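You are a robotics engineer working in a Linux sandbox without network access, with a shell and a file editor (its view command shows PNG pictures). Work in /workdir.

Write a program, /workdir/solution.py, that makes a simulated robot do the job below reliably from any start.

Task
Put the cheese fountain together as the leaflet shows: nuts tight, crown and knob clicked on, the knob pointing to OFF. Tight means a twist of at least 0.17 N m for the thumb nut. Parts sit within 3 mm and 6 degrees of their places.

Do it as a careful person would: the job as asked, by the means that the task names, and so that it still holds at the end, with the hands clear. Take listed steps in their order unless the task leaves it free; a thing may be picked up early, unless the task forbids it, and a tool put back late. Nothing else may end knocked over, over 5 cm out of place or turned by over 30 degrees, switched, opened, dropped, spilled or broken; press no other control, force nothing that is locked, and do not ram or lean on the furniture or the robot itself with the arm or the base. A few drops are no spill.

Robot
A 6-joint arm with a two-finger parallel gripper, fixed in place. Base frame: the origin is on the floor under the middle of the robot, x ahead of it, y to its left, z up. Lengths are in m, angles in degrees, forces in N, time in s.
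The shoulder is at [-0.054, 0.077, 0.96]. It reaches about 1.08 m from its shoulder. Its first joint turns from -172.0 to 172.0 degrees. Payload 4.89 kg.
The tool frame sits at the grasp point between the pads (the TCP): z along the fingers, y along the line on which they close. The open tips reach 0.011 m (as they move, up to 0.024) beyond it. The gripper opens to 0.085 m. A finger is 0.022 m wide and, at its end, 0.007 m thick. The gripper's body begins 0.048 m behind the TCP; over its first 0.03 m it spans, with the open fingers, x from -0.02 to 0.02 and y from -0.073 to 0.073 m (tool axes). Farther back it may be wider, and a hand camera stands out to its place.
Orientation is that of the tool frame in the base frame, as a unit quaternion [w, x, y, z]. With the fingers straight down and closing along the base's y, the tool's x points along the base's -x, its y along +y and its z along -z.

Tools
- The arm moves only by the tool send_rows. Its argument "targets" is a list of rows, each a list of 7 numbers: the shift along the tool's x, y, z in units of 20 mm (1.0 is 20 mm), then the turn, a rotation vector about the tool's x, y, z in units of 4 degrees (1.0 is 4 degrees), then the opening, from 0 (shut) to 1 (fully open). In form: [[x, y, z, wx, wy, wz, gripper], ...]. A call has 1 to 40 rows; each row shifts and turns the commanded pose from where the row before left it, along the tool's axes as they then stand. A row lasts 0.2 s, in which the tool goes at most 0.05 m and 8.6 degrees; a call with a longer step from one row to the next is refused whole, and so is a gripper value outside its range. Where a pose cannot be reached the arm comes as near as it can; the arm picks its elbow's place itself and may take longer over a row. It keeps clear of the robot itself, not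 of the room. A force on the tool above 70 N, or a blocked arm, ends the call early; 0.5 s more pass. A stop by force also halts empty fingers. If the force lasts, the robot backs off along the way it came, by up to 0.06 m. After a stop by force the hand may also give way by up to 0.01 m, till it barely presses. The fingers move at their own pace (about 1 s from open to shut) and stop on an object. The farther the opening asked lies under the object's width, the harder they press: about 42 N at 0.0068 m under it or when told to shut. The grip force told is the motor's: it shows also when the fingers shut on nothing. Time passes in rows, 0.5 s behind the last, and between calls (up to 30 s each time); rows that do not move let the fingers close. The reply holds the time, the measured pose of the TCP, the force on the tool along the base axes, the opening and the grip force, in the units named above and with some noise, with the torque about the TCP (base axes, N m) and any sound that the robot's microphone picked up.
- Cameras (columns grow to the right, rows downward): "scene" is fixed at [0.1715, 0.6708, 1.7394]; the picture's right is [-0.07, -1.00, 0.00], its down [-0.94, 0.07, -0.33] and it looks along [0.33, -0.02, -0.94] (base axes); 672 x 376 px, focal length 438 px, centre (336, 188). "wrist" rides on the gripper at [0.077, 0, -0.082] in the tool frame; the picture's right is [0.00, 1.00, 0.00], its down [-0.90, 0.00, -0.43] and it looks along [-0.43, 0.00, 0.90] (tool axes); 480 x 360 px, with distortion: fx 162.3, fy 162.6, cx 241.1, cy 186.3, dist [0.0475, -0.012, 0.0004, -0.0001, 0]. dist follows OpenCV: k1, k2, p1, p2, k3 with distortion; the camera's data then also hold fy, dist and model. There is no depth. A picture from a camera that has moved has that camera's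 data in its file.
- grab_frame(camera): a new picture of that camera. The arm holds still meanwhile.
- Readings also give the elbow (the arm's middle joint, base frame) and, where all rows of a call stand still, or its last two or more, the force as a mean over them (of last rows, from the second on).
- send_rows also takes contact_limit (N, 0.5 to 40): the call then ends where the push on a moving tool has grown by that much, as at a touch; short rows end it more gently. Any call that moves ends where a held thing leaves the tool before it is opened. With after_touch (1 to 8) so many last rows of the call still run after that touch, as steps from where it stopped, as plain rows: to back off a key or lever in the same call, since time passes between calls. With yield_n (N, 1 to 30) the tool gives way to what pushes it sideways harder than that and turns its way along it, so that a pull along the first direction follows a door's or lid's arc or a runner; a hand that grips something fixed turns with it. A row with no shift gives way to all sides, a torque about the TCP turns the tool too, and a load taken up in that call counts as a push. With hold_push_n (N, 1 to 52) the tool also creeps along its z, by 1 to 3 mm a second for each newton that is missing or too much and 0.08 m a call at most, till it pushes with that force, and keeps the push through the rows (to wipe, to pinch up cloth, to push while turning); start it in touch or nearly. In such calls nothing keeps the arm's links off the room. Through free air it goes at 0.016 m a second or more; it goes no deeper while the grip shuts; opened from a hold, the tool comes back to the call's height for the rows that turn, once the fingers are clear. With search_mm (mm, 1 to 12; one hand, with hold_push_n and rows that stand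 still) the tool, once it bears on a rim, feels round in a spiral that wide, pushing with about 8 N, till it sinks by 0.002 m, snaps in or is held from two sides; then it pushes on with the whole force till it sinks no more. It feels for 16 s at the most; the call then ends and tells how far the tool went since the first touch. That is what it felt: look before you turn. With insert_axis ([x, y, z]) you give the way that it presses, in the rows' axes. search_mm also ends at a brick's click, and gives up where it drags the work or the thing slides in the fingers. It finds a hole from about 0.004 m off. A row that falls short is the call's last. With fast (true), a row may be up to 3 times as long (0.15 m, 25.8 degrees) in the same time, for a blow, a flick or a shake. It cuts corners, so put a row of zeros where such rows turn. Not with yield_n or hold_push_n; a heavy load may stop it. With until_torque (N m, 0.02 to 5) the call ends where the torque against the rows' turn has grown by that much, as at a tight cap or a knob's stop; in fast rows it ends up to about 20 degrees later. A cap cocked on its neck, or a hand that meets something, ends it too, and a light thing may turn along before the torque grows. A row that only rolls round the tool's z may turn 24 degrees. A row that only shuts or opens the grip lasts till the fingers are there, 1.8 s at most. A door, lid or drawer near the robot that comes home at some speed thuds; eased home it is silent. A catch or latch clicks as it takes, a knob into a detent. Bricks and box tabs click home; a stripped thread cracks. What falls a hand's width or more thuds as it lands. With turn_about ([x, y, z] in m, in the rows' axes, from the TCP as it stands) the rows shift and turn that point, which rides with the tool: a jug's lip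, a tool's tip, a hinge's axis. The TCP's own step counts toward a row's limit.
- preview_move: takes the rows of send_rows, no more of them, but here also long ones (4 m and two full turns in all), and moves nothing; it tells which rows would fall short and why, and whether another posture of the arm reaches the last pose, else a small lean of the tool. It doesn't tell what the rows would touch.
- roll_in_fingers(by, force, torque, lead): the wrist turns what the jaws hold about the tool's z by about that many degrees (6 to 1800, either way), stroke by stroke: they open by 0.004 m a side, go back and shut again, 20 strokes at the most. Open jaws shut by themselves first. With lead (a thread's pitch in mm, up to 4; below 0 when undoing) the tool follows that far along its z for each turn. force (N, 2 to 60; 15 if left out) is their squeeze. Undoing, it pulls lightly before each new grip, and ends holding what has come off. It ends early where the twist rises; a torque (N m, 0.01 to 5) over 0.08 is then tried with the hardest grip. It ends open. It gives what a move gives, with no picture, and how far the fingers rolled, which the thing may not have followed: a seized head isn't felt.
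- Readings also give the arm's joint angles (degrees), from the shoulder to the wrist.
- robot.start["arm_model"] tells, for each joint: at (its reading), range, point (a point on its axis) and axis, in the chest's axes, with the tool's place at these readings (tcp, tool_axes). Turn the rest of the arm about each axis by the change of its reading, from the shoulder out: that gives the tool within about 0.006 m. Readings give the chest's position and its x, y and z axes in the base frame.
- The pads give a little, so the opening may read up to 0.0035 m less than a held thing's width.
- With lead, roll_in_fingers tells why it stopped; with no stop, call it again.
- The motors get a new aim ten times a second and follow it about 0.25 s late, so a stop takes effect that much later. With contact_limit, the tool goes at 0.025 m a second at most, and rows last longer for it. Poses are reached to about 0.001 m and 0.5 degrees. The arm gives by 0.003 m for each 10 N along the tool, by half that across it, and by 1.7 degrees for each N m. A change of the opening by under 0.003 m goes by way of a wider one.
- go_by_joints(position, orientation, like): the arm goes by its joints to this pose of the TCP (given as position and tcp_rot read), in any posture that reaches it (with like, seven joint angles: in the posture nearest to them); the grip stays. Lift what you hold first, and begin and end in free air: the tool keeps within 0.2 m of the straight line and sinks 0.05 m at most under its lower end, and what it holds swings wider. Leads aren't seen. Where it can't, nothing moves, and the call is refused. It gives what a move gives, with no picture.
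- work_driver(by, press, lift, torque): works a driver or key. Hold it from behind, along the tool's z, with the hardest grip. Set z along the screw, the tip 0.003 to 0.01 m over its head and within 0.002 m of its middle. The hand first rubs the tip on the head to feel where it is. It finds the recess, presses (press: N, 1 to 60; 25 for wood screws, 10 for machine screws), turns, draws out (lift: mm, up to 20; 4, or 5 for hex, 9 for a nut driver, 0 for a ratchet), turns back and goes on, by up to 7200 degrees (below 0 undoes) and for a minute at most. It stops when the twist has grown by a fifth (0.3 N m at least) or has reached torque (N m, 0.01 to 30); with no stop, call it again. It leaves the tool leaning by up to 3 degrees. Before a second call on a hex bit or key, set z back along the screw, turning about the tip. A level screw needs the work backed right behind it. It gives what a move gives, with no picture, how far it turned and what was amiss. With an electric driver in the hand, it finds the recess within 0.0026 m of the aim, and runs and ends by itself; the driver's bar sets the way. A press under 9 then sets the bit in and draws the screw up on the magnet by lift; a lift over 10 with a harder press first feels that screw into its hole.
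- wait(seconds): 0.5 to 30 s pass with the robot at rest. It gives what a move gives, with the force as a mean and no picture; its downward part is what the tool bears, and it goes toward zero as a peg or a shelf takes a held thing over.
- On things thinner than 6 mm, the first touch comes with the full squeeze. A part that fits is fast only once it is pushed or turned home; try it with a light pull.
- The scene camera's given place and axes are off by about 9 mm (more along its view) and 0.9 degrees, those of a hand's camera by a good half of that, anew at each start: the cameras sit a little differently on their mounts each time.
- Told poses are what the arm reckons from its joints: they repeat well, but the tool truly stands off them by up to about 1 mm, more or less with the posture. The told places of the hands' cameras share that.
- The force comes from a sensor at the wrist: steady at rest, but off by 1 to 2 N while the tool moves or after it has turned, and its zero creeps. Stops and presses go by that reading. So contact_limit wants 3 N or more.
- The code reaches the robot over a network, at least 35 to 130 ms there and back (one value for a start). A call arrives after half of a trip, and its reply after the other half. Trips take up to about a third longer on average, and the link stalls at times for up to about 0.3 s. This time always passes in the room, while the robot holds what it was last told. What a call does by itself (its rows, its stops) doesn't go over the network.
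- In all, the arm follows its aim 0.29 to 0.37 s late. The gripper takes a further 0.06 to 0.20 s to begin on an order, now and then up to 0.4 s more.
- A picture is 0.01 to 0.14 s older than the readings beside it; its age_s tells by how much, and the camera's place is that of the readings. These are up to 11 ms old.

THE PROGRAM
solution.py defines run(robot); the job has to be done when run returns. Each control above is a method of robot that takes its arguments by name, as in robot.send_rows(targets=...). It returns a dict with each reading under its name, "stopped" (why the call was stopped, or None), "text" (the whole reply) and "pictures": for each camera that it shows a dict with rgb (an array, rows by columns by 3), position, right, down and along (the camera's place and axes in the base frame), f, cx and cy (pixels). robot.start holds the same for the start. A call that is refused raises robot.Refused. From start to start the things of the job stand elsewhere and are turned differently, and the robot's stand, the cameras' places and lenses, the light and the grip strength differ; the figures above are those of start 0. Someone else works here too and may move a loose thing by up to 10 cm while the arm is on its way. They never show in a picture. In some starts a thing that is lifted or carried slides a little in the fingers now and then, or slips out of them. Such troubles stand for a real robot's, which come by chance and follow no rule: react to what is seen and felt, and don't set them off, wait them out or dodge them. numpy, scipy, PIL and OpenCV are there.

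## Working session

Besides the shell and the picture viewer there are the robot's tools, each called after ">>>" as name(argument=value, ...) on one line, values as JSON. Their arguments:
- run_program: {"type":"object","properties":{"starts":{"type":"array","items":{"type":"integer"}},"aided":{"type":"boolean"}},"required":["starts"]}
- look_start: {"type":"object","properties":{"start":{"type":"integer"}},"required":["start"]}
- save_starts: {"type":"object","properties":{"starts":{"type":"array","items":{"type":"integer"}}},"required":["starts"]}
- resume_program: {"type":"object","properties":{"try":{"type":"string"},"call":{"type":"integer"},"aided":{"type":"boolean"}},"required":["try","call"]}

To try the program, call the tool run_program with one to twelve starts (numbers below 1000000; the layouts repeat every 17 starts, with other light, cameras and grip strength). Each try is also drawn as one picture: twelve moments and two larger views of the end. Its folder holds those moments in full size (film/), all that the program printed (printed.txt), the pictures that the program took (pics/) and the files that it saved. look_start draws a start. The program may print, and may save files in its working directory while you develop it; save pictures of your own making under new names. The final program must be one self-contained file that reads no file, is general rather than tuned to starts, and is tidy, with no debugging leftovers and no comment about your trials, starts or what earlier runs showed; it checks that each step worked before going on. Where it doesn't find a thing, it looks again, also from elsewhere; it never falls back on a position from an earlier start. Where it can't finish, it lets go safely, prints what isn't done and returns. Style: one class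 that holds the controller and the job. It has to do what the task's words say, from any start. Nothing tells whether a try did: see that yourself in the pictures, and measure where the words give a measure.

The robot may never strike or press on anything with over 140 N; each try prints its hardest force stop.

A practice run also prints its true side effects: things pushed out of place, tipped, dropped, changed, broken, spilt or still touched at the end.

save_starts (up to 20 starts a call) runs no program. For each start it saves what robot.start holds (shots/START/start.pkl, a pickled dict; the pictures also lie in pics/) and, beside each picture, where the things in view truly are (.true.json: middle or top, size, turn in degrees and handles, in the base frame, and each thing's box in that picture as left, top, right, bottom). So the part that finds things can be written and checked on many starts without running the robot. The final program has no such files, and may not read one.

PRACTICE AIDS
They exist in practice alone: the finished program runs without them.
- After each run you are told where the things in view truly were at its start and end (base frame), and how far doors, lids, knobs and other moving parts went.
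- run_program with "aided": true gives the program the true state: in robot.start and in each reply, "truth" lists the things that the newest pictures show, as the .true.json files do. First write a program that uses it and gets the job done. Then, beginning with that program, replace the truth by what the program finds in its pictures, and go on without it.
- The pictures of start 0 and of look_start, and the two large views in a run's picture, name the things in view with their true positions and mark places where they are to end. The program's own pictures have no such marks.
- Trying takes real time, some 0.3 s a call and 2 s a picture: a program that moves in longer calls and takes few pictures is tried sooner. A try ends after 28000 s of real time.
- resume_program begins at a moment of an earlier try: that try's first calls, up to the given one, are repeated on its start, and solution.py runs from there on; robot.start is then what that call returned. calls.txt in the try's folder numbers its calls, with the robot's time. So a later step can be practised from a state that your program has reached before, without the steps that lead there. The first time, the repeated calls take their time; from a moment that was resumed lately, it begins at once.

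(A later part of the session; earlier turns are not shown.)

```bash
cd /workdir/dev; wc -l p*.py; cat p1_vision.py p2_edges.py
```

```text
  132 p1_vision.py
  244 p2_edges.py
   90 p3_parts.py
  149 p4_arm.py
   96 p5_room.py
  600 p6_job.py
 1311 total
"""Puts the cheese fountain together in the order of its leaflet.

Lengths are in metres and angles in degrees. Parts are found by fitting the edges of
their known shapes to pictures; the hand camera is calibrated anew in every run.
"""
import re
from types import SimpleNamespace

import cv2
import numpy as np
from scipy.ndimage import gaussian_filter1d, maximum_filter
from scipy.optimize import least_squares
from scipy.sparse import coo_matrix
from scipy.sparse.csgraph import connected_components
from scipy.spatial.transform import Rotation

MM = 0.001
UP = np.array([0.0, 0.0, 1.0])


# ---------------------------------------------------------------- geometry

def unit(v):
    return v / (np.linalg.norm(v, axis=-1, keepdims=True) + 1e-12)


def turn(vector):
    """Rotation matrix of a rotation vector."""
    return Rotation.from_rotvec(vector, degrees=True).as_matrix()


def turn_vector(matrix):
    return Rotation.from_matrix(matrix).as_rotvec(degrees=True)


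def heading(yaw):
    return np.array([np.cos(np.radians(yaw)), np.sin(np.radians(yaw)), 0.0])


def bearing_of(vector):
    return float(np.degrees(np.arctan2(vector[1], vector[0])))


def wrap(angle, period=360.0):
    return (angle + period / 2) % period - period / 2


def pose(place, axes=np.eye(3)):
    return SimpleNamespace(place=np.array(place, float), axes=axes)


def shifted(at, by):
    return pose(at.place + by, at.axes)


def swung(at, vector, pivot):
    return pose(pivot + turn(vector) @ (at.place - pivot), turn(vector) @ at.axes)


def spun(at, angle):
    """A pose turned about its own z."""
    return pose(at.place, at.axes @ turn(angle * UP))


def joined(frame, at):
    """A pose that is given in a frame, in that frame's own surroundings."""
    return pose(frame.place + frame.axes @ at.place, frame.axes @ at.axes)


def seen_from(frame, at):
    return pose((at.place - frame.place) @ frame.axes, frame.axes.T @ at.axes)


def tilt_of(at):
    return float(np.degrees(np.arccos(np.clip(at.axes[2, 2], -1, 1))))


def yaw_of(at):
    return bearing_of(at.axes[:, 1]) - 90


# ---------------------------------------------------------------- pictures

def make_view(picture, correction=np.zeros(6)):
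    """A picture with its camera, moved by a correction (mm and degrees, camera axes)."""
    axes = np.array([picture["right"], picture["down"], picture["along"]], float).T
    axes = Rotation.from_matrix(axes).as_matrix()
    rgb = np.ascontiguousarray(picture["rgb"], np.uint8)
    view = SimpleNamespace(
        rgb=rgb, told_place=np.array(picture["position"], float), told_axes=axes,
        focal=np.array([picture["f"], picture.get("fy", picture["f"])], float),
        centre=np.array([picture["cx"], picture["cy"]], float) - 0.5,
        dist=np.array(picture.get("dist", np.zeros(5)), float),
        tone=cv2.GaussianBlur(np.log(rgb.astype(np.float32) + 40), (0, 0), 0.6),
        clear=np.ones(rgb.shape[:2], np.float32), carried=[])
    correct_view(view, correction)
    return view


def correct_view(view, correction):
    view.place = view.told_place + view.told_axes @ correction[:3] * MM
    view.axes = view.told_axes @ turn(correction[3:])


def project(view, points):
    """Pixels of points; those that the lens cannot show land far outside the picture."""
    local = (points - view.place) @ view.axes
    depth = np.maximum(local[..., 2], 1e-4)
    x, y = local[..., 0] / depth, local[..., 1] / depth
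    r2 = np.minimum(x * x + y * y, 4.0)
    k1, k2, p1, p2, k3 = view.dist
    gain = 1 + r2 * (k1 + r2 * (k2 + r2 * k3))
    shear = 2 * (p1 * np.clip(y, -2, 2) + p2 * np.clip(x, -2, 2))
    flat = np.stack([x * (gain + shear) + p2 * r2, y * (gain + shear) + p1 * r2], -1)
    return np.clip(flat * view.focal + view.centre, -9000, 9000)


def camera_rays(view, pixels):
    lens = np.array([[view.focal[0], 0, view.centre[0]], [0, view.focal[1], view.centre[1]], [0, 0, 1]])
    pixels = np.asarray(pixels, float).reshape(-1, 1, 2)
    flat = cv2.undistortPointsIter(pixels, lens, view.dist, None, None, (3, 20, 1e-9))[:, 0]
    return np.c_[flat, np.ones(len(flat))]


def on_level(view, pixels, height):
    rays = camera_rays(view, pixels) @ view.axes.T
    return view.place + rays * (height - view.place[2]) / rays[:, 2:]


def sample(image, pixels, kind=cv2.INTER_LINEAR):
    """Values of an image at a two-dimensional array of pixels; zero outside it."""
    return cv2.remap(image, pixels.astype(np.float32), None, kind)


# ---------------------------------------------------------------- shapes and their edges

def lathe(profile, rings=(), sides=(), at=(0, 0)):
    """A turned body: (radius, height) corners in mm, and the corners and walls that show as edges."""
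    return SimpleNamespace(profile=np.array(profile, float) * MM, rings=rings, sides=sides,
                           at=np.array([*at, 0], float) * MM)


def shape(*lathes, lines=()):
    """A part made of turned bodies and straight edges (chains of corners in mm), its foot's middle as origin."""
    lines = [np.array(pair, float) * MM for corners in lines for pair in zip(corners, corners[1:])]
    return SimpleNamespace(lathes=lathes, lines=lines)


def hidden(form, points, eye):
    """Which points the shape's turned bodies hide from the eye (all in the shape's axes)."""
    sight = eye - points
    rise = np.where(np.abs(sight[:, 2]) < 1e-6, 1e-6, sight[:, 2])
    length = np.linalg.norm(sight, axis=1)
    result = np.zeros(len(points), bool)
    for body in form.lathes:
        for (r0, z0), (r1, z1) in zip(body.profile, body.profile[1:]):
            t0, dt = (z0 - points[:, 2]) / rise, (z1 - z0) / rise
            start = (points - body.at + sight * t0[:, None])[:, :2]
            run = sight[:, :2] * dt[:, None]
            a = (run * run).sum(1) - (r1 - r0) ** 2 + 1e-18
            b = (start * run).sum(1) - r0 * (r1 - r0)
            square = b * b - a * ((start * start).sum(1) - r0 ** 2)
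            for sign in (-1, 1):
                s = (-b + sign * np.sqrt(np.abs(square))) / a
                t = t0 + s * dt
                result |= (square > 0) & (s >= 0) & (s <= 1) & (t * length > MM) & (t < 1)
    return result


def outline(form, eye, step):
    """Points and tangents of the edges that the eye sees (all in the shape's axes)."""
    points, tangents, lines = [np.zeros((0, 3))], [np.zeros((0, 3))], list(form.lines)
    for body in form.lathes:
        for radius, height in body.profile[list(body.rings)]:
            angle = np.linspace(0, 2 * np.pi, max(8, int(2 * np.pi * radius / step)), endpoint=False)
            spoke = np.c_[np.cos(angle), np.sin(angle), 0 * angle]
            points.append(body.at + radius * spoke + height * UP)
            tangents.append(np.cross(UP, spoke))
        toward = eye - body.at
        for wall in body.sides:
            (r0, z0), (r1, z1) = body.profile[wall:wall + 2]
            cosine = (r0 + (r1 - r0) / (z1 - z0) * (toward[2] - z0)) / np.hypot(*toward[:2])
            for sign in (-1, 1) if abs(cosine) < 1 else ():
                spoke = heading(bearing_of(toward) + sign * np.degrees(np.arccos(cosine)))
                lines.append([body.at + r0 * spoke + z0 * UP, body.at + r1 * spoke + z1 * UP])
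    for start, end in lines:
        count = max(1, round(np.linalg.norm(np.cross(end - start, unit(eye - (start + end) / 2))) / step))
        points.append(start + (np.arange(count)[:, None] + 0.5) / count * (end - start))
        tangents.append(np.tile(unit(end - start), (count, 1)))
    points, tangents = np.vstack(points), np.vstack(tangents)
    seen = ~hidden(form, points, eye)
    return points[seen], tangents[seen]


def unscreened(form, points, view, others):
    """Which points of a shape are hidden neither by other placed shapes nor by what the hand carries."""
    keep = np.ones(len(points), bool)
    for other, where in [*others, *view.carried]:
        if other is not form:
            keep &= ~hidden(other, (points - where.place) @ where.axes, (view.place - where.place) @ where.axes)
    return keep


def edges_in_view(form, at, view, others=(), spacing=2.5):
    """Visible edge points of a placed shape, with their pixels and directions in the picture."""
    eye = (view.place - at.place) @ at.axes
    middle = np.mean([b.at + UP * z for b in form.lathes for z in b.profile[[*b.rings, *b.sides], 1]]
                     + [line.mean(0) for line in form.lines], axis=0)
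    points, tangents = outline(form, eye, spacing * np.linalg.norm(eye - middle) / view.focal[0])
    points, tangents = at.place + points @ at.axes.T, tangents @ at.axes.T
    pixels = project(view, points)
    along = unit(project(view, points + 1e-4 * tangents) - pixels)
    keep = np.all((pixels > 4) & (pixels < np.array(view.rgb.shape[1::-1]) - 5), axis=1)
    if keep.any():
        keep &= sample(view.clear, pixels[None])[0] > 0.9
    keep &= unscreened(form, points, view, others)
    return points[keep], pixels[keep], along[keep]


def grain_map(view, blur):
    """For each pixel, the doubled angle of its edge as a vector as long as the edge is distinct."""
    cache = view.__dict__.setdefault("grain", {})
    if blur not in cache:
        tone = cv2.GaussianBlur(view.tone, (0, 0), 0.6)
        gx, gy = cv2.Scharr(tone, -1, 1, 0) / 32, cv2.Scharr(tone, -1, 0, 1) / 32
        power = (gx * gx + gy * gy).mean(2)
        grain = np.dstack([(gy * gy - gx * gx).mean(2), -2 * (gx * gy).mean(2)])
        grain /= (power + 0.3 * cv2.GaussianBlur(power, (0, 0), 1.5) + 0.018 ** 2)[..., None]
        cache[blur] = cv2.GaussianBlur(grain, (0, 0), blur)
    return cache[blur]


def agreement(view, pixels, along, blur):
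    """How well the picture's edges at these pixels run in the given directions, from -1 to 1."""
    grain = sample(grain_map(view, blur), pixels)
    x, y = along[..., 0], along[..., 1]
    return grain[..., 0] * (x * x - y * y) + grain[..., 1] * 2 * x * y


def match(form, at, views, others=()):
    """Agreement of a placed shape with the pictures; edges of each direction count alike."""
    total, count = np.zeros(4), np.full(4, 3.0)
    for view in views:
        _, pixels, along = edges_in_view(form, at, view, others)
        if len(pixels):
            group = np.round(np.arctan2(along[:, 1], along[:, 0]) * 4 / np.pi).astype(int) % 4
            total += np.bincount(group, agreement(view, pixels[None], along[None], 0.5)[0], 4)
            count += np.bincount(group, None, 4)
    return np.mean(total / count)


def edge_profiles(view, pixels, along, offsets):
    """Strength of edges met on short lines across the expected ones."""
    across = along[:, ::-1] * [1, -1]
    line = pixels[:, None] + across[:, None] * offsets[:, None]
    tone = sum(sample(view.tone, line + k * along[:, None], cv2.INTER_CUBIC) for k in (-1.2, 0, 1.2)) / 3
    slope = gaussian_filter1d(tone, 1.2, axis=1, order=1, mode="nearest") / (offsets[1] - offsets[0])
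    power = (slope * slope).mean(2)
    inside = sample(view.clear, line) > 0.99
    return power * inside / (gaussian_filter1d(power, 8, axis=1) + 0.012 ** 2), across


def fit(form, at, views, slack, others=(), widths=(2.0, 1.4, 1.0, 0.7, 0.7), about=None):
    """Draws a shape onto the edges near it, in ever narrower bands (pixels).

    slack tells how far it may plausibly shift (mm) and turn, in the frame about (its own if
    left out). The result carries its match as score.
    """
    first, about, drift = at, about or at, np.zeros(6)
    stiffness = 1 / np.maximum(np.array(slack, float), 1e-3) ** 2
    offsets = np.arange(-6, 6.01, 0.25)
    at = pose(at.place, at.axes)
    for width in widths:
        strengths, levers = [], []
        for view in views:
            points, pixels, along = edges_in_view(form, at, view, others)
            if len(points) < 4:
                continue
            strength, across = edge_profiles(view, pixels, along, offsets)
            moves = [axis * MM for axis in about.axes.T]
            moves += [np.cross(np.radians(axis), points - about.place) for axis in about.axes.T]
            levers.append(np.stack([((project(view, points + 0.1 * move) - pixels) * across).sum(1) * 10
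                                    for move in moves], 1))
            strengths.append(strength)
        if not levers:
            break
        strength, lever = np.vstack(strengths), np.vstack(levers)
        change = np.zeros(6)
        for _ in range(15):
            pull = strength * np.exp(-0.5 * ((offsets - (lever @ change)[:, None]) / width) ** 2)
            mass = pull.sum(1) + 1e-9
            weighted = lever.T * mass / (mass + 8 * width)
            change = np.linalg.solve(weighted @ lever + np.diag(stiffness),
                                     weighted @ (pull @ offsets / mass) - stiffness * drift)
        drift = drift + change
        swing = turn(about.axes @ drift[3:])
        at = pose(about.place + about.axes @ drift[:3] * MM + swing @ (first.place - about.place), swing @ first.axes)
    at.score = match(form, at, views, others)
    return at


def contrast(form, at, views, others=()):
    """How the colour inside a placed shape differs from that round it (logarithms of red, green, blue)."""
    steps = []
    for view in views:
        pixels = edges_in_view(form, at, view, others)[1]
        if len(pixels) > 8:
            inner, outer = (sample(view.tone, (pixels + share * (pixels - pixels.mean(0)))[None])[0]
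                            for share in (-0.25, 0.8))
            steps.append(np.median(inner, 0) - np.median(outer, 0))
    return np.median(steps, 0) if steps else np.zeros(3)


def sweep(form, at, views, shifts, blur, others=()):
    """Match of a shape at each of many small shifts from a pose."""
    total, count = np.zeros(len(shifts)), np.full(len(shifts), 8.0)
    for view in views:
        eye = (view.place - at.place) @ at.axes
        points, tangents = outline(form, eye, 3 * np.linalg.norm(eye) / view.focal[0])
        points, tangents = at.place + points @ at.axes.T, tangents @ at.axes.T
        keep = unscreened(form, points, view, others)
        points, tangents = points[keep], tangents[keep]
        if len(points) < 4:
            continue
        skip = 1 + len(points) // 110
        points, tangents = points[::skip], tangents[::skip]
        along = unit(project(view, points + 1e-4 * tangents) - project(view, points))
        pixels = project(view, points + shifts[:, None])
        clear = sample(view.clear, pixels)
        total += (agreement(view, pixels, along, blur) * clear).sum(1)
        count += 0.85 * clear.sum(1) + 0.15 * len(points)
    return total / count


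def grid(half, step):
    line = np.arange(-round(half / step), round(half / step) + 1) * step
    return np.array([(x, y, 0.0) for x in line for y in line])


def search(form, at, views, radius, count=6, others=()):
    """The best places for a shape on its level within a radius, each fitted, best first."""
    tile = grid(0.03, 0.003)
    places, scores = [], []
    for middle in grid(radius, 0.063):
        if np.linalg.norm(middle) < radius + 0.03:
            places.append(at.place + middle + tile)
            scores.append(sweep(form, pose(at.place + middle, at.axes), views, tile, 1.2, others))
    places, scores, found = np.vstack(places), np.hstack(scores), []
    for _ in range(count):
        best = places[scores.argmax()]
        scores[np.linalg.norm(places - best, axis=1) < 0.008] = -1
        found.append(fit(form, pose(best, at.axes), views, (5, 5, 0, 0, 0, 0), others, (2.0, 1.2, 0.8)))
    return sorted(found, key=lambda one: -one.score)


def best_turn(form, at, views, angles, others=()):
    """The pose, turned about its own axis by the angle at which the shape matches best."""
    return max((spun(at, angle) for angle in angles), key=lambda one: match(form, one, views, others))


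def best_of(fits):
    return max(fits, key=lambda one: one.score)


def with_pointer(knob, views):
    """The red knob's pose with its x along the white bar on its top."""
    yaws, sides = np.arange(0, 360, 0.5), np.arange(-3.4, 3.5, 0.2)
    spokes = np.array([heading(yaw) for yaw in yaws])[:, None, None]
    points = spokes * np.arange(5.5, 12)[:, None] + np.cross(UP, spokes) * sides[:, None, None] + 18.7 * UP
    total = 0
    for view in views:
        pixels = project(view, knob.place + points @ knob.axes.T * MM).reshape(len(yaws), -1, 2)
        green = sample(view.tone, pixels, cv2.INTER_CUBIC)[..., 1].reshape(points.shape[:3]).mean(2)
        ridge = -gaussian_filter1d(green, 5, axis=1, order=2, mode="nearest", truncate=6)
        total += (ridge * (1 - 0.03 * sides ** 2))[:, 10:-10].max(1)
    return pose(knob.place, knob.axes @ turn(yaws[total.argmax()] * UP))
```

```bash
cd /workdir/dev; cat p3_parts.py p4_arm.py p5_room.py
```

```text
# ---------------------------------------------------------------- the kit

TABLE_HEIGHT = 0.74
REST_HEIGHT = 9 * MM
THREAD_LEAD = 1 * MM
THREAD_LENGTH = 6 * MM


def tier_shape(skirt, waist, collar, foot, top):
    profile = [(skirt, 0), waist, (collar, foot), (collar, top), (collar - 4.1, top), (collar - 4.1, top - 15)]
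    return shape(lathe(profile, (0, 2, 3, 4, 5), (0, 1, 2)))


SHAPES = {
    "base": shape(
        lathe([(0, 70.6), (85.9, 70.7), (107.9, 98.6), (108.7, 95.6), (89, 66.5), (79.5, 66.4), (86.6, 0)],
              (1, 2, 3), (3, 5)),
        lathe([(3.95, 70.7), (3.95, 88.7), (2.2, 90.7)], (0, 2), (0,)),
        *[lathe([(2.9, 70.7), (2.9, 83.5), (1.6, 85.5)], (0, 2), (0,), (0, side * 56)) for side in (-1, 1)],
        lathe([(2.5, 38.6), (2.5, 50), (0, 50)], (1,), (0,), (-132.2, 0)),
        lines=[[(-95, 34.6, 38.6), (-156.7, 34.6, 38.6), (-156.7, 34.6, 3.3), (-156.7, -34.6, 3.3),
                (-156.7, -34.6, 38.6), (-95, -34.6, 38.6)]]),
    "auger": shape(lathe([(13.7, 0), (13.7, 25.5), (13, 142), (5.6, 150), (5.6, 156.2), (2.85, 156.2), (2.85, 178),
                          (1.4, 181), (0, 181)], (0, 4, 7), (0, 5, 6))),
    "auger on its rest": shape(lathe([(27.5, -9), (27.7, -3), (13.7, -2.9), (13.7, 0), (13.7, 25.5), (13, 153),
                                      (3, 156), (3, 181)], (0, 1, 3), (0, 3))),
    "rest": shape(lathe([(27.5, 0), (27.7, 8), (4, 9), (4, 30)])),
    "tower": shape(
        lathe([(25.5, 3.3), (25.5, 63.7), (23, 63.7), (23, 101.3), (20.5, 101.3), (20.5, 135), (18.2, 135),
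               (18.2, 168.1), (14.1, 168.1), (14.1, 0)], (0, 1, 3, 5, 7, 8), (0, 2, 4, 6)),
        *[lathe([(3.5, 0), (3.5, 3.3)], (1,), (), (0, side * 56)) for side in (-1, 1)],
        lines=[[(27, 70, 3.3), (27, -70, 3.3), (-27, -70, 3.3), (-27, 70, 3.3), (27, 70, 3.3)]]),
    "nut": shape(lathe([(6.8, 0), (6.8, 8.3), (12.3, 8.3), (12.3, 22.1), (2.9, 22.1), (2.9, 0)],
                       (0, 2, 3, 4), (0, 2))),
    "large tier": tier_shape(67.7, (51.7, 16.7), 27.5, 25.8, 37.3),
    "medium tier": tier_shape(53.8, (42.5, 13.6), 25, 21.8, 33.3),
    "small tier": tier_shape(42, (35.5, 10.3), 22.5, 18.5, 30),
    "crown": shape(lathe([(22.2, 0), (22.2, 12), (28.5, 26.3), (25.7, 26.6), (19.3, 13.4), (14, 13.4), (14, 11.4)],
                         (0, 2, 3, 4, 5), (0, 1))),
    "bearing": shape(lathe([(12, 0), (12, 8.6), (17.3, 8.6), (17.3, 11.4), (7.6, 11.4), (7.6, 34.1), (3.3, 34.1),
                            (3.3, 0)], (0, 2, 3, 5, 6), (0, 2, 4))),
    "knob": shape(lathe([(14.4, 0), (14.8, 16.8), (0, 17)], (0, 1), (0,))),
    "cup": shape(lathe([(18.8, 0), (25.3, 66), (0, 68)], (0, 1), (0,))),
}


def seat(offset, mouth, entry=None):
    """Where a part belongs on the base, and how far above that place its close fit begins
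    and it first overlaps the fountain (mm)."""
    return SimpleNamespace(offset=np.array(offset) * MM, mouth=mouth * MM, entry=(entry or mouth) * MM)


SEATS = {
    "auger": seat((0, 0, 69.8), 21),
    "tower": seat((0, 0, 69.8), 17, 178),
    "nut 1": seat((0, -56, 73), 13),
    "nut 2": seat((0, 56, 73), 13),
    "large tier": seat((0, 0, 110.5), 38, 140),
    "medium tier": seat((0, 0, 152.2), 34, 98),
    "small tier": seat((0, 0, 189), 33, 61),
    "crown": seat((0, 0, 227.6), 11, 24),
    "bearing": seat((0, 0, 233.3), 18),
    "knob": seat((-133.1, 0, 40.2), 10),
}
PERIODS = {"tower": 180, "knob": 360}
SNAP_FITS = ("crown", "knob")
RED_PARTS = ("bearing", "knob")


def kind_of(name):
    return name.rstrip("0123456789 ")


def footprint(name):
    """The radius that a thing takes up on the table."""
    return max(radius for radius, height in SHAPES[kind_of(name)].lathes[0].profile if height < 0.04)


def assembly(names):
    """The base with these parts on their seats, as one shape."""
    form = shape(*SHAPES["base"].lathes)
    form.lines += SHAPES["base"].lines
    for name in names:
        part, (x, y, z) = SHAPES[kind_of(name)], SEATS[name].offset / MM
        form.lathes += tuple(lathe(body.profile / MM + [0, z], body.rings, body.sides, body.at[:2] / MM + [x, y])
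                             for body in part.lathes)
        form.lines += [line + SEATS[name].offset for line in part.lines]
    return form


# ---------------------------------------------------------------- the hand and the arm

FULL_OPENING = 0.085
ARM_AXIS = np.array([0.06, 0.0, 0.96])
ARM_LENGTH = 0.817


def hand_axes(yaw, pitch):
    """Tool axes with the fingers tipped from straight down by pitch toward yaw, the camera behind them."""
    return turn([0, 0, yaw]) @ turn([0, 180 - pitch, 0])


def tip_depth(width):
    """How far the finger tips reach beyond the TCP at an opening."""
    return np.sqrt(0.057 ** 2 - (width / 2 - 0.0054) ** 2) - 0.0326


def chain(start, end, radius, count):
    return np.c_[np.linspace(start, end, count), np.full(count, radius)]


def hand_balls(width):
    """Balls (x, y, z, radius) that cover the hand, in the tool's axes."""
    y, tip = width / 2 / MM, tip_depth(width) / MM
    quarter = np.vstack([
        chain((7.5, y + 3.5, tip - 3.5), (7.5, y + 3.5, tip - 35), 3.8, 7),
        chain((2, y + 3.5, tip - 3.5), (2, y + 3.5, tip - 8), 3.8, 2),
        chain((1, y + 7.5, tip - 13), (4, y + 8, tip - 43), 7.5, 5),
        chain((9, y + 8, tip - 43), (12, 13, -77), 7, 7),
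        chain((7, y + 21, tip - 49), (7, 61, -74 - y / 4), 7, 7),
        chain((3, 53, -78), (3, 40, -83), 10, 2),
        chain((0, 8, -62), (0, 28, -82), 14, 3),
        chain((24, 6, -111), (15, 19, -111), 14, 2)])
    middle = np.vstack([
        chain((0, 0, -130), (0, 0, -270), 39, 6),
        chain((45, 0, -114), (70, 0, -102), 7, 3),
        chain((82, -5, -95), (82, 5, -95), 18, 2),
        chain((-44, -6, -91), (-44, 6, -91), 16, 2),
        chain((-44, -6, -105), (-44, 6, -105), 16, 2)])
    return np.vstack([quarter * [a, b, 1, 1] for a in (-1, 1) for b in (-1, 1)] + [middle]) * MM


def placed(balls, at):
    return np.c_[at.place + balls[:, :3] @ at.axes.T, balls[:, 3]]


def arm_posture(tool):
    """Spare reach, the last joint's angle and balls round the wrist for a pose of the tool."""
    wrist = tool.place - 0.2417 * tool.axes[:, 2] - ARM_AXIS
    offset = np.degrees(np.arcsin(min(1.0, 0.134 / np.hypot(*wrist[:2]))))
    left = heading(bearing_of(wrist) - offset + 90)
    link = unit(np.cross(tool.axes[:, 2], left))
    spare = ARM_LENGTH - np.linalg.norm(wrist - 0.1 * link - 0.134 * left)
    roll = np.degrees(np.arctan2(link @ tool.axes[:, 1], -link @ tool.axes[:, 0]))
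    corner = ARM_AXIS + wrist - 0.1 * link
    balls = np.vstack([chain(corner - 0.02 * link, corner + 0.06 * link, 0.043, 3),
                       chain(corner - 0.05 * left, corner - 0.15 * left, 0.05, 3)])
    return spare, roll, balls


def reachable(tool):
    spare, roll, _ = arm_posture(tool)
    return spare > 0.008 and abs(roll) < 168


def mask_hand(view, tool, width, margin):
    """Marks the pixels of a hand-camera picture that the hand itself covers."""
    height, across = view.rgb.shape[:2]
    pixels = np.dstack(np.meshgrid(np.arange(1, across, 3), np.arange(1, height, 3)))
    rays = unit(camera_rays(view, pixels) @ view.axes.T)
    balls = hand_balls(width)
    balls = placed(balls[balls[:, 0] < 0.04], tool)
    toward = balls[:, :3] - view.place
    limit = np.sqrt((toward ** 2).sum(1) - (balls[:, 3] + margin) ** 2)
    clear = np.all(rays @ toward.T < limit, axis=1).reshape(pixels.shape[:2])
    view.clear = cv2.resize(clear.astype(np.float32), (across, height))


def line_poses(start, end, step, angle=7.0):
    """Poses along a straight move that speeds up and slows down gently."""
    swing = turn_vector(end.axes @ start.axes.T)
    need = max(np.linalg.norm(end.place - start.place) / step, np.linalg.norm(swing) / angle)
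    pace = np.ones(1) if need < 0.34 else np.r_[0.33, 0.67, np.ones(max(0, int(need) - 1)), 0.67, 0.33]
    return [pose(start.place + share * (end.place - start.place), turn(share * swing) @ start.axes)
            for share in np.cumsum(pace) / pace.sum()]


# ---------------------------------------------------------------- calibration of the hand camera

def feature_tracks(views):
    """Marks that several pictures share: picture number, mark number and pixel of each sighting."""
    finder = cv2.SIFT_create(contrastThreshold=0.02, enable_precise_upscale=True)
    pixels, looks, rays = [], [], []
    for view in views:
        grey = cv2.cvtColor(view.rgb, cv2.COLOR_RGB2GRAY)
        marks, look = finder.detectAndCompute(grey, (view.clear > 0.99).astype(np.uint8))
        small = [mark.size < 8 for mark in marks]
        pixels.append(np.array([mark.pt for mark in marks])[small])
        looks.append(np.sqrt(look / look.sum(1, keepdims=True))[small])
        rays.append(unit(camera_rays(view, pixels[-1]) @ view.axes.T))
    first = np.cumsum([0] + [len(one) for one in pixels])
    pairs = []
    for i, view in enumerate(views):
        for j in range(i):
            unlike = 1 - looks[i] @ looks[j].T
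            own, partner = np.arange(len(unlike)), unlike.argmin(1)
            best, second = np.sort(unlike, 1)[:, :2].T
            base, normal = view.place - views[j].place, np.cross(rays[i], rays[j][partner])
            good = (unlike.argmin(0)[partner] == own) & (best < 0.65 * second)
            good &= np.abs(normal @ base) < 0.02 * (np.linalg.norm(normal, axis=1) + np.linalg.norm(base))
            pairs += zip(own[good] + first[i], partner[good] + first[j])
    links = coo_matrix((np.ones(len(pairs)), np.array(pairs).T), (first[-1], first[-1]))
    mark = connected_components(links, directed=False)[1]
    keep = np.bincount(mark)[mark] >= 3
    return np.repeat(np.arange(len(views)), np.diff(first))[keep], mark[keep], np.vstack(pixels)[keep]


def calibrate(views):
    """The camera's offset on its mount that makes the rays of shared marks meet, and their number."""
    number, mark, pixels = feature_tracks(views)
    seen = camera_rays(views[0], pixels)
    told_axes = np.array([view.told_axes for view in views])
    told_places = np.array([view.told_place for view in views])

    def misses(correction):
        axes = (told_axes @ turn(correction[3:]))[number]
        eyes = (told_places + told_axes @ correction[:3] * MM)[number]
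        rays = unit(np.einsum("nij,nj->ni", axes, seen))
        weight = np.ones(len(rays))
        for _ in range(2):
            across = (np.eye(3) - rays[:, :, None] * rays[:, None]) * weight[:, None, None]
            left, right = np.zeros((mark.max() + 1, 3, 3)), np.zeros((mark.max() + 1, 3, 1))
            np.add.at(left, mark, across)
            np.add.at(right, mark, across @ eyes[:, :, None])
            toward = np.linalg.solve(left + 1e-9 * np.eye(3), right)[mark, :, 0] - eyes
            weight = 1 / (toward ** 2).sum(1)
        local = np.einsum("nji,nj->ni", axes, toward)
        return (views[0].focal * (local[:, :2] / np.maximum(local[:, 2:], 0.03) - seen[:, :2])).ravel()

    result = np.zeros(6)
    for limit in (6.0, 2.0, 1.0, 0.8, 0.8):
        mark = np.unique(mark, return_inverse=True)[1]
        result = least_squares(misses, result, loss="cauchy", f_scale=limit / 3, max_nfev=15).x
        keep = np.linalg.norm(misses(result).reshape(-1, 2), axis=1) < limit
        keep &= np.bincount(mark, keep)[mark] >= 3
        number, mark, seen = number[keep], mark[keep], seen[keep]
    return result, len(mark)


# ---------------------------------------------------------------- room to move

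def line_gaps(points, starts, ends):
    run, toward = ends - starts, points[:, None] - starts
    share = np.clip((toward * run).sum(2) / (run * run).sum(1), 0, 1)
    return np.linalg.norm(toward - share[..., None] * run, axis=2).min(1)


def gaps(form, at, balls):
    """Distance of each ball from the surface of a placed shape."""
    local = (balls[:, :3] - at.place) @ at.axes
    result = [line_gaps(np.c_[np.hypot(*(local - body.at)[:, :2].T), local[:, 2]], body.profile[:-1], body.profile[1:])
              for body in form.lathes]
    if form.lines:
        result.append(line_gaps(local, *np.moveaxis(form.lines, 1, 0)))
    return np.min(result, 0) - balls[:, 3]


def room_gaps(room, balls):
    """Distance of each ball from the table and from whatever may stand round the kit's work area."""
    ahead, left, height = ((balls[:, :3] - room.place) @ room.axes).T
    beyond = [(0.29 - ahead, 0.28), (0.335 - left, 0.18), (left + 0.41, 0.08)]
    return np.min([height] + [np.maximum(inside, height - top) for inside, top in beyond], 0) - balls[:, 3]


def part_balls(form):
    """Small balls on the outer edges of a shape."""
    spokes = np.array([heading(yaw) for yaw in range(0, 360, 20)])
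    points = [radius * spokes + height * UP for radius, height in form.lathes[0].profile]
    points = np.vstack(points + [np.linspace(*line, 8) for line in form.lines])
    return np.c_[points, np.full(len(points), MM)]


def grip(width, gap, across, level, pitches, rise=40):
    """How to hold a part: its width, the free gap at each finger, where its axis leaves the pads'
    end (along the tool's x) and how high over its foot (all in mm), and the pitches that suit, best first."""
    return SimpleNamespace(width=width * MM, opening=min(FULL_OPENING, (width + 2 * gap) * MM), level=level * MM,
                           point=np.array([across * MM, 0, tip_depth(width * MM)]), pitches=pitches, rise=rise * MM)


GRIPS = {
    "auger": grip(26.6, 12, 10, 128, (35, 45), 68),
    "tower": grip(36.4, 10, 10, 139, (45, 52, 58), 50),
    "nut": grip(23.6, 7, 3, 8, (35, 28)),
    "large tier": grip(55, 7, 11, 27.3, (47, 42)),
    "medium tier": grip(50, 7, 11, 23.3, (44, 38)),
    "small tier": grip(45, 7, 11, 20, (35, 28)),
    "crown": grip(57, 7, 5, 12, (25, 18)),
    "bearing": grip(15.2, 6, 3, 22, (22, 15)),
    "knob": grip(29.2, 6, 1, 5, (12, 6)),
}


def hold(name, yaw, pitch):
    """The tool's pose that holds a part, in the part's axes."""
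    how, axes = GRIPS[kind_of(name)], hand_axes(yaw, pitch)
    return pose(how.level * UP - axes @ how.point, axes)


def hand_yaw(tool):
    """The hand's yaw, counted on through the range of the last joint."""
    middle = bearing_of(tool.place - ARM_AXIS) - 10
    return middle + wrap(yaw_of(tool) - middle)


def within_reach(tool):
    """The pose, drawn toward the robot as far as the arm's length calls for."""
    inward = -heading(bearing_of(tool.place - ARM_AXIS))
    for _ in range(40):
        if arm_posture(tool)[0] > 0.012:
            break
        tool = shifted(tool, 0.01 * inward)
    return tool


def turn_points(start, end):
    """A half-way point where a large turn of the hand could otherwise take the wrong way round."""
    change = hand_yaw(end) - hand_yaw(start)
    if abs(change) < 120:
        return []
    return [within_reach(pose((start.place + end.place) / 2, turn(change / 2 * UP) @ start.axes))]


def nearest_on(path, at):
    """The pose along a path that is nearest to a given one."""
    def change(a, b):
        return np.r_[b.place - a.place, 0.002 * turn_vector(b.axes @ a.axes.T)]

    options = []
    for start, end in zip(path, path[1:]):
        run = change(start, end)
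        run *= np.clip(change(start, at) @ run / (run @ run + 1e-15), 0, 1)
        options.append(pose(start.place + run[:3], turn(run[3:] / 0.002) @ start.axes))
    return min(options, key=lambda one: np.linalg.norm(change(one, at)))
```

```bash
cd /workdir/dev; sed -n 1,330p p6_job.py
```

```text
# ---------------------------------------------------------------- the job

SURVEY = [(-0.12, 0, 0.34, 0, 5), (-0.10, -0.18, 0.29, 0, 10), (-0.02, -0.18, 0.28, 0, 40),
          (-0.10, -0.20, 0.27, -80, 5), (-0.12, 0.08, 0.25, -50, 20), (-0.06, 0.14, 0.25, 0, 40),
          (-0.16, 0.16, 0.27, 30, 10), (-0.10, -0.10, 0.27, 90, 5), (-0.16, 0, 0.25, 150, 0)]
LOOSE_THINGS = ["auger", "tower", "bearing", "knob", "small tier", "medium tier", "large tier", "nut 1", "nut 2",
                "crown", "cup 1", "cup 2", "cup 3", "cup 4"]
LEAST_SCORE = {"tower": 0.28, "auger": 0.5}
ATTEMPTS = 3
APPROACH = 0.015
LIFT = 0.03
NUT_FREE, NUT_LIGHT = 0.033, 0.02
TIGHT_TWIST = 0.25


class FountainBuilder:
    """Drives the arm and does the job. A step that cannot go on raises RuntimeError."""

    def __init__(self, robot):
        self.robot = robot
        self.snapped = False
        self.take(robot.start)
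        self.aim = self.tool
        self.opening = FULL_OPENING
        self.correction = np.zeros(6)
        self.things = {}
        self.room = None
        self.held = None
        self.in_hand = None
        self.stood = None
        self.done = []

    # ------------------------------------------------------------ moving

    def take(self, reply):
        w, *xyz = reply["tcp_rot"]
        self.reply = reply
        self.tool = pose(reply["position"], Rotation.from_quat([*xyz, w]).as_matrix())
        self.width = min(max(reply["grip_width"], 0.0), FULL_OPENING)
        for sound in re.findall("snap|click|pop", reply.get("heard") or ""):
            self.snapped = sound != "pop"

    def send(self, poses, openings=None, **options):
        """Runs the tool through poses and tells whether it got to the last of them.

        The controller takes steps in tenths of a millimetre, so the aim is summed from rounded steps.
        """
        goals = list(zip(poses, openings or [self.opening] * len(poses)))
        for first in range(0, len(goals), 40):
            path, rows = [self.aim], []
            for goal, self.opening in goals[first:first + 40]:
                step = seen_from(path[-1], goal)
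                shift, swing = step.place.round(4), turn_vector(step.axes).round(1)
                path.append(joined(path[-1], pose(shift, turn(swing))))
                rows.append(np.r_[shift / 0.02, swing / 4, self.opening / FULL_OPENING].tolist())
            self.take(self.robot.send_rows(targets=rows, **options))
            if self.reply["stopped"]:
                on_line = "row's line" in self.reply["stopped"]
                self.aim = nearest_on(path, self.tool) if on_line else self.tool
            else:
                self.aim = path[-1]
            if self.held and (self.width < 0.008 or "left the tool" in self.reply["text"]):
                self.held = None
                raise RuntimeError("it slipped out of the fingers")
            if self.reply["stopped"]:
                return False
        return True

    def slide(self, goal, step=0.01, **options):
        return self.send(line_poses(self.aim, goal, step) + [goal], **options)

    def set_opening(self, *openings):
        self.send([self.aim] * len(openings), openings)

    def balls(self):
        balls = hand_balls(self.width)
        if self.held:
            balls = np.vstack([balls, placed(part_balls(SHAPES[kind_of(self.held)]), self.in_hand)])
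        return balls

    def gaps(self, balls, skip=()):
        """The distance of each ball from the things that are known."""
        return np.min([gaps(SHAPES[kind_of(name)], at, balls) for name, at in self.things.items() if name not in skip], 0)

    def clearance(self, tools, balls, skip=(), room=True):
        """For each pose, the least distance to anything of the wrist and of balls that ride with the tool."""
        balls = np.vstack([part for tool in tools for part in (placed(balls, tool), arm_posture(tool)[2])])
        walls = np.where(room | (balls[:, 3] > 0.008), room_gaps(self.room, balls), 1.0)
        return np.minimum(self.gaps(balls, skip), walls).reshape(len(tools), -1).min(1)

    def route(self, goal, balls):
        """Way points of the lowest free way to a pose."""
        start, best = self.aim, None
        at_ends = self.clearance([start, goal], balls) - 0.002
        for level in [0.0, *np.arange(min(start.place[2], goal.place[2]) + 0.02, 1.3, 0.02)]:
            up, over = (within_reach(shifted(end, (level - end.place[2]) * UP)) if level > end.place[2] else end
                        for end in (start, goal))
            points = [start, up, *turn_points(up, over), over, goal]
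            points = [b for a, b in zip([None] + points, points) if a is not b]
            path = [at for a, b in zip(points, points[1:]) for at in line_poses(a, b, 0.015, 6)]
            if all(spare > 0.002 and abs(roll) < 171 for spare, roll, _ in map(arm_posture, path)):
                away = np.array([[np.linalg.norm((at.place - end.place)[:2]) for end in (start, goal)] for at in path])
                need, room = np.minimum((at_ends + 0.1 * away).min(1), 0.02), self.clearance(path, balls)
                lack = (need - room).max()
                if lack <= 0:
                    return points
                if np.all(room > np.minimum(need, 0.003)) and (best is None or lack < best[0] - MM):
                    best = lack, points
        if best is None:
            raise RuntimeError("there is no free way for the hand")
        return best[1]

    def travel(self, goal, opening=None):
        """Takes the hand to a pose by a free way; the fingers go to the opening as it arrives."""
        points = self.route(goal, self.balls())
        path = [at for a, b in zip(points, points[1:]) for at in line_poses(a, b, 0.045, 7.5)] + [goal]
        openings = [self.opening] * (len(path) - 2) + [opening or self.opening] * 2
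        if not self.send(path, openings):
            raise RuntimeError(f"the hand was stopped on its way ({self.reply['stopped']})")

    # ------------------------------------------------------------ looking

    def look(self, margin=0.003):
        view = make_view(self.robot.grab_frame(camera="wrist")["pictures"]["wrist"], self.correction)
        view.tool = self.tool
        mask_hand(view, self.tool, self.width, margin)
        if self.held:
            view.carried = [(SHAPES[kind_of(self.held)], self.part())]
        return view

    def screens(self, *skip):
        """The things that are large enough to hide others."""
        return [(SHAPES[kind_of(name)], at) for name, at in self.things.items()
                if name not in skip and (name in ("base", "tower") or "tier" in name)]

    def find_base(self):
        view = make_view(self.robot.grab_frame(camera="scene")["pictures"]["scene"])
        bowl = shape(SHAPES["base"].lathes[0])
        place = search(bowl, pose(on_level(view, view.centre, TABLE_HEIGHT)[0]), [view], 0.45, 3)[0].place
        return best_turn(SHAPES["base"], pose(place), [view], range(0, 360, 2))

    def lookouts(self):
        return [joined(self.room, pose(place, hand_axes(yaw, pitch))) for *place, yaw, pitch in SURVEY]

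    def survey(self):
        """Calibrates the hand camera and finds the base and all that stands round it."""
        self.room = self.find_base()
        self.slide(pose([*self.aim.place[:2], 1.1], self.aim.axes), 0.04)
        views = []
        for at in self.lookouts():
            self.slide(at, 0.045)
            views.append(self.look(0.009))
        self.correction, _ = calibrate(views)
        for view in views:
            correct_view(view, self.correction)
            mask_hand(view, view.tool, self.width, 0.003)
        base = search(SHAPES["base"], self.room, views, 0.05, 2)[0]
        base = best_turn(SHAPES["base"], base, views, range(-10, 11, 2))
        self.room = self.things["base"] = fit(SHAPES["base"], base, views, (5, 5, 5, 0, 0, 3))
        self.find_things(views[:7])

    def look_round(self):
        """Finds the fountain and all loose things anew."""
        views = []
        for at in self.lookouts()[:7]:
            self.travel(at, FULL_OPENING)
            views.append(self.look())
        self.see_fountain(views, 0.12)
        self.find_things(views)

    def find_things(self, views):
        """Keeps the loose things that are still in their places and searches for the others."""
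        loose = [name for name in LOOSE_THINGS if name not in self.done]
        for name in loose:
            if name in self.things and not self.confirm(name, views):
                del self.things[name]
        middle = joined(self.room, pose([-0.04, -0.03, 0])).place
        for kind in dict.fromkeys(kind_of(name) for name in loose if name not in self.things):
            names = [name for name in loose if kind_of(name) == kind and name not in self.things]
            for name, at in zip(names, self.candidates(kind, middle, 0.38, views)):
                self.things[name] = at
                if name == "auger":
                    self.things["rest"] = shifted(at, -REST_HEIGHT * UP)

    def candidates(self, kind, middle, radius, views):
        """Where things of a kind may stand, apart from those known, best first."""
        form, screens, found = SHAPES["auger on its rest" if kind == "auger" else kind], self.screens(), []
        start = pose(middle + REST_HEIGHT * UP * (kind == "auger"))
        for at in search(shape(form.lathes[0]), start, views, radius, 12, screens[:1]):
            if kind == "tower":
                at = best_turn(form, at, views, range(0, 180, 3), screens)
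            found.append(fit(form, at, views, (3, 3, 0, 0, 0, 3 * (kind == "tower")), screens))
        taken = [(at.place, footprint(name)) for name, at in self.things.items() if at.place[2] < middle[2] + 0.02]
        result = []
        for at in sorted(found, key=lambda one: -one.score):
            free = all(np.linalg.norm((at.place - place)[:2]) > size + footprint(kind) - 0.005 for place, size in taken)
            if free and self.looks_right(kind, at, views):
                result.append(with_pointer(at, views) if kind == "knob" else at)
                taken.append((at.place, footprint(kind)))
        return result

    def looks_right(self, kind, at, views):
        red, green, _ = contrast(shape(SHAPES[kind].lathes[0]), at, views)
        return at.score > LEAST_SCORE.get(kind, 0.36) and (kind == "cup" or (red - green > 0.25) == (kind in RED_PARTS))

    def confirm(self, name, views):
        """Measures a loose thing anew and tells whether it is still there."""
        at, form = self.things[name], SHAPES[kind_of(name)]
        if name == "auger" and np.linalg.norm(at.place - self.things["rest"].place) < 2 * REST_HEIGHT:
            form = SHAPES["auger on its rest"]
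        at = fit(form, at, views, (3, 3, 0.3, 0, 0, 3 * (name == "tower")), self.screens(name))
        if at.score > 0.27:
            self.things[name] = with_pointer(at, views) if name == "knob" else at
        return at.score > 0.27

    def see_held(self, view):
        """Measures how the part sits in the fingers, and whether it has slid in them."""
        form, first, spin = SHAPES[kind_of(self.held)], self.part(), float(self.held == "tower")
        pads = joined(self.tool, pose(GRIPS[kind_of(self.held)].point)).place + 0.008 * UP
        about = pose(pads, turn(yaw_of(self.tool) * UP))
        steady = fit(form, first, [view], (0.5, 0.3, 0.5, 0.3, 1.5, spin), about=about)
        shifts, guesses = grid(0.012, 0.0015)[:, [0, 2, 1]] @ about.axes.T, []
        for angle in range(-16, 17, 4):
            at = swung(first, angle * about.axes[:, 1], pads)
            scores = sweep(form, at, [view], shifts, 1.0)
            guesses.append((scores.max(), shifted(at, shifts[scores.argmax()])))
        guesses.sort(key=lambda guess: -guess[0])
        slid = best_of(fit(form, at, [view], (2, 0.3, 2, 0.3, 3, spin), about=about) for _, at in guesses[:3])
        self.in_hand = seen_from(self.tool, slid if slid.score > steady.score + 0.08 else steady)

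    def see_fountain(self, views, radius=0.02):
        """Measures the base anew, with all that is on it; tells whether it was seen clearly."""
        form, old, slack = assembly(self.done), self.things["base"], (1.5, 1.5, 0.1, 0, 0, 0.5)
        at = fit(form, old, views, slack)
        if at.score < 0.4:
            guess = best_turn(form, search(form, old, views, radius, 2)[0], views, range(-10, 11, 2))
            moved = fit(form, guess, views, slack)
            at = moved if moved.score > max(at.score + 0.05, 0.3) else at
        if at.score > 0.25:
            self.set_base(at)
        return at.score > 0.25

    def set_base(self, at):
        self.things["base"] = at
        self.things.update({name: self.seat_of(name) for name in self.done})

    def seat_of(self, name):
        return joined(self.things["base"], pose(SEATS[name].offset))

    def see_seat(self, name, views):
        """Measures the fountain for a part, going by the tower for those that sit round it."""
        seen = self.see_fountain(views)
        if seen and "tier" in name:
            old = self.things["tower"]
            new = fit(SHAPES["tower"], old, views, (0.5, 0.5, 0, 0, 0, 0), self.screens("tower"))
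            self.set_base(shifted(self.things["base"], new.place - old.place))
        return seen

    # ------------------------------------------------------------ picking up

    def part(self):
        return joined(self.tool, self.in_hand)

    def tool_at(self, at):
        """The tool's pose that puts the held part at a pose."""
        return joined(at, seen_from(self.in_hand, pose(np.zeros(3))))

    def merits(self, name, tools, rise):
        """The merit of each of the tool's poses that has room for holding a part, there and higher up."""
        how, merits = GRIPS[kind_of(name)], {}
        balls = np.vstack([hand_balls(how.opening), hand_balls(how.width)])
        for key, tool in tools.items():
            path = [shifted(tool, up * UP) for up in np.linspace(0, rise, 4)]
            if reachable(path[0]) and reachable(path[-1]):
                room = self.clearance(path, balls, [name], room=False).min() / MM
                aside = abs(wrap(yaw_of(tool) - bearing_of(tool.place - ARM_AXIS)))
                if room > 2:
                    merits[key] = min(room - 8, 0) + min(room - 20, 0) / 6 - (aside / 60) ** 2
        return merits

    def holds(self, name, at, rise):
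        """The merit of each hold (yaw against the part, pitch) on an upright part."""
        pitches = GRIPS[kind_of(name)].pitches
        tools = {(yaw, pitch): joined(at, hold(name, yaw, pitch)) for yaw in range(0, 360, 6) for pitch in pitches}
        return {key: merit - pitches.index(key[1]) for key, merit in self.merits(name, tools, rise).items()}

    def plan_grasp(self, name):
        """The best hold, and by how much the part has to be turned on the table before it can go to its seat."""
        at = self.things[name]
        here = self.holds(name, at, GRIPS[kind_of(name)].rise)
        plans = [(merit, key, 0) for key, merit in here.items()]
        if name in PERIODS:
            there, period = self.holds(name, self.seat_of(name), SEATS[name].entry + APPROACH), PERIODS[name]

            def onward(spin):
                return [(merit + there[turned, pitch], (yaw, pitch), 0) for (yaw, pitch), merit in here.items()
                        for turned in range((yaw - spin) % period, 360, period) if (turned, pitch) in there]

            plans, balls = onward(0), part_balls(SHAPES[name])
            for spin in range(-120, 121, 12):
                after = onward(spin)
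                if after and self.gaps(placed(balls, spun(at, spin)), [name]).min() > 0.006:
                    plans += [(merit + here[(yaw + spin) % 360, pitch] + max(after)[0] - 1, (yaw, pitch), spin)
                              for (yaw, pitch), merit in here.items() if ((yaw + spin) % 360, pitch) in here]
        if not plans:
            raise RuntimeError(f"the hand has no room at the {name}")
        _, key, spin = max(plans)
        return hold(name, *key), spin

    def fetch(self, name):
        """Picks a part up in a hold that also suits its seat."""
        if name not in self.things:
            raise RuntimeError(f"the {name} is nowhere to be seen")
        for _ in range(3):
            grasp, spin = self.plan_grasp(name)
            stood = self.pick(name, grasp)
            if not spin:
                return
            self.put_down(spun(stood, spin))
        raise RuntimeError(f"no hold on the {name} suits its seat")

    def pick(self, name, grasp):
        """Grips and lifts a part; returns where it stood."""
        how, views = GRIPS[kind_of(name)], []
        grasp = joined(pose(np.zeros(3), self.things[name].axes), grasp)

        def goal():
            return shifted(grasp, self.things[name].place)
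```

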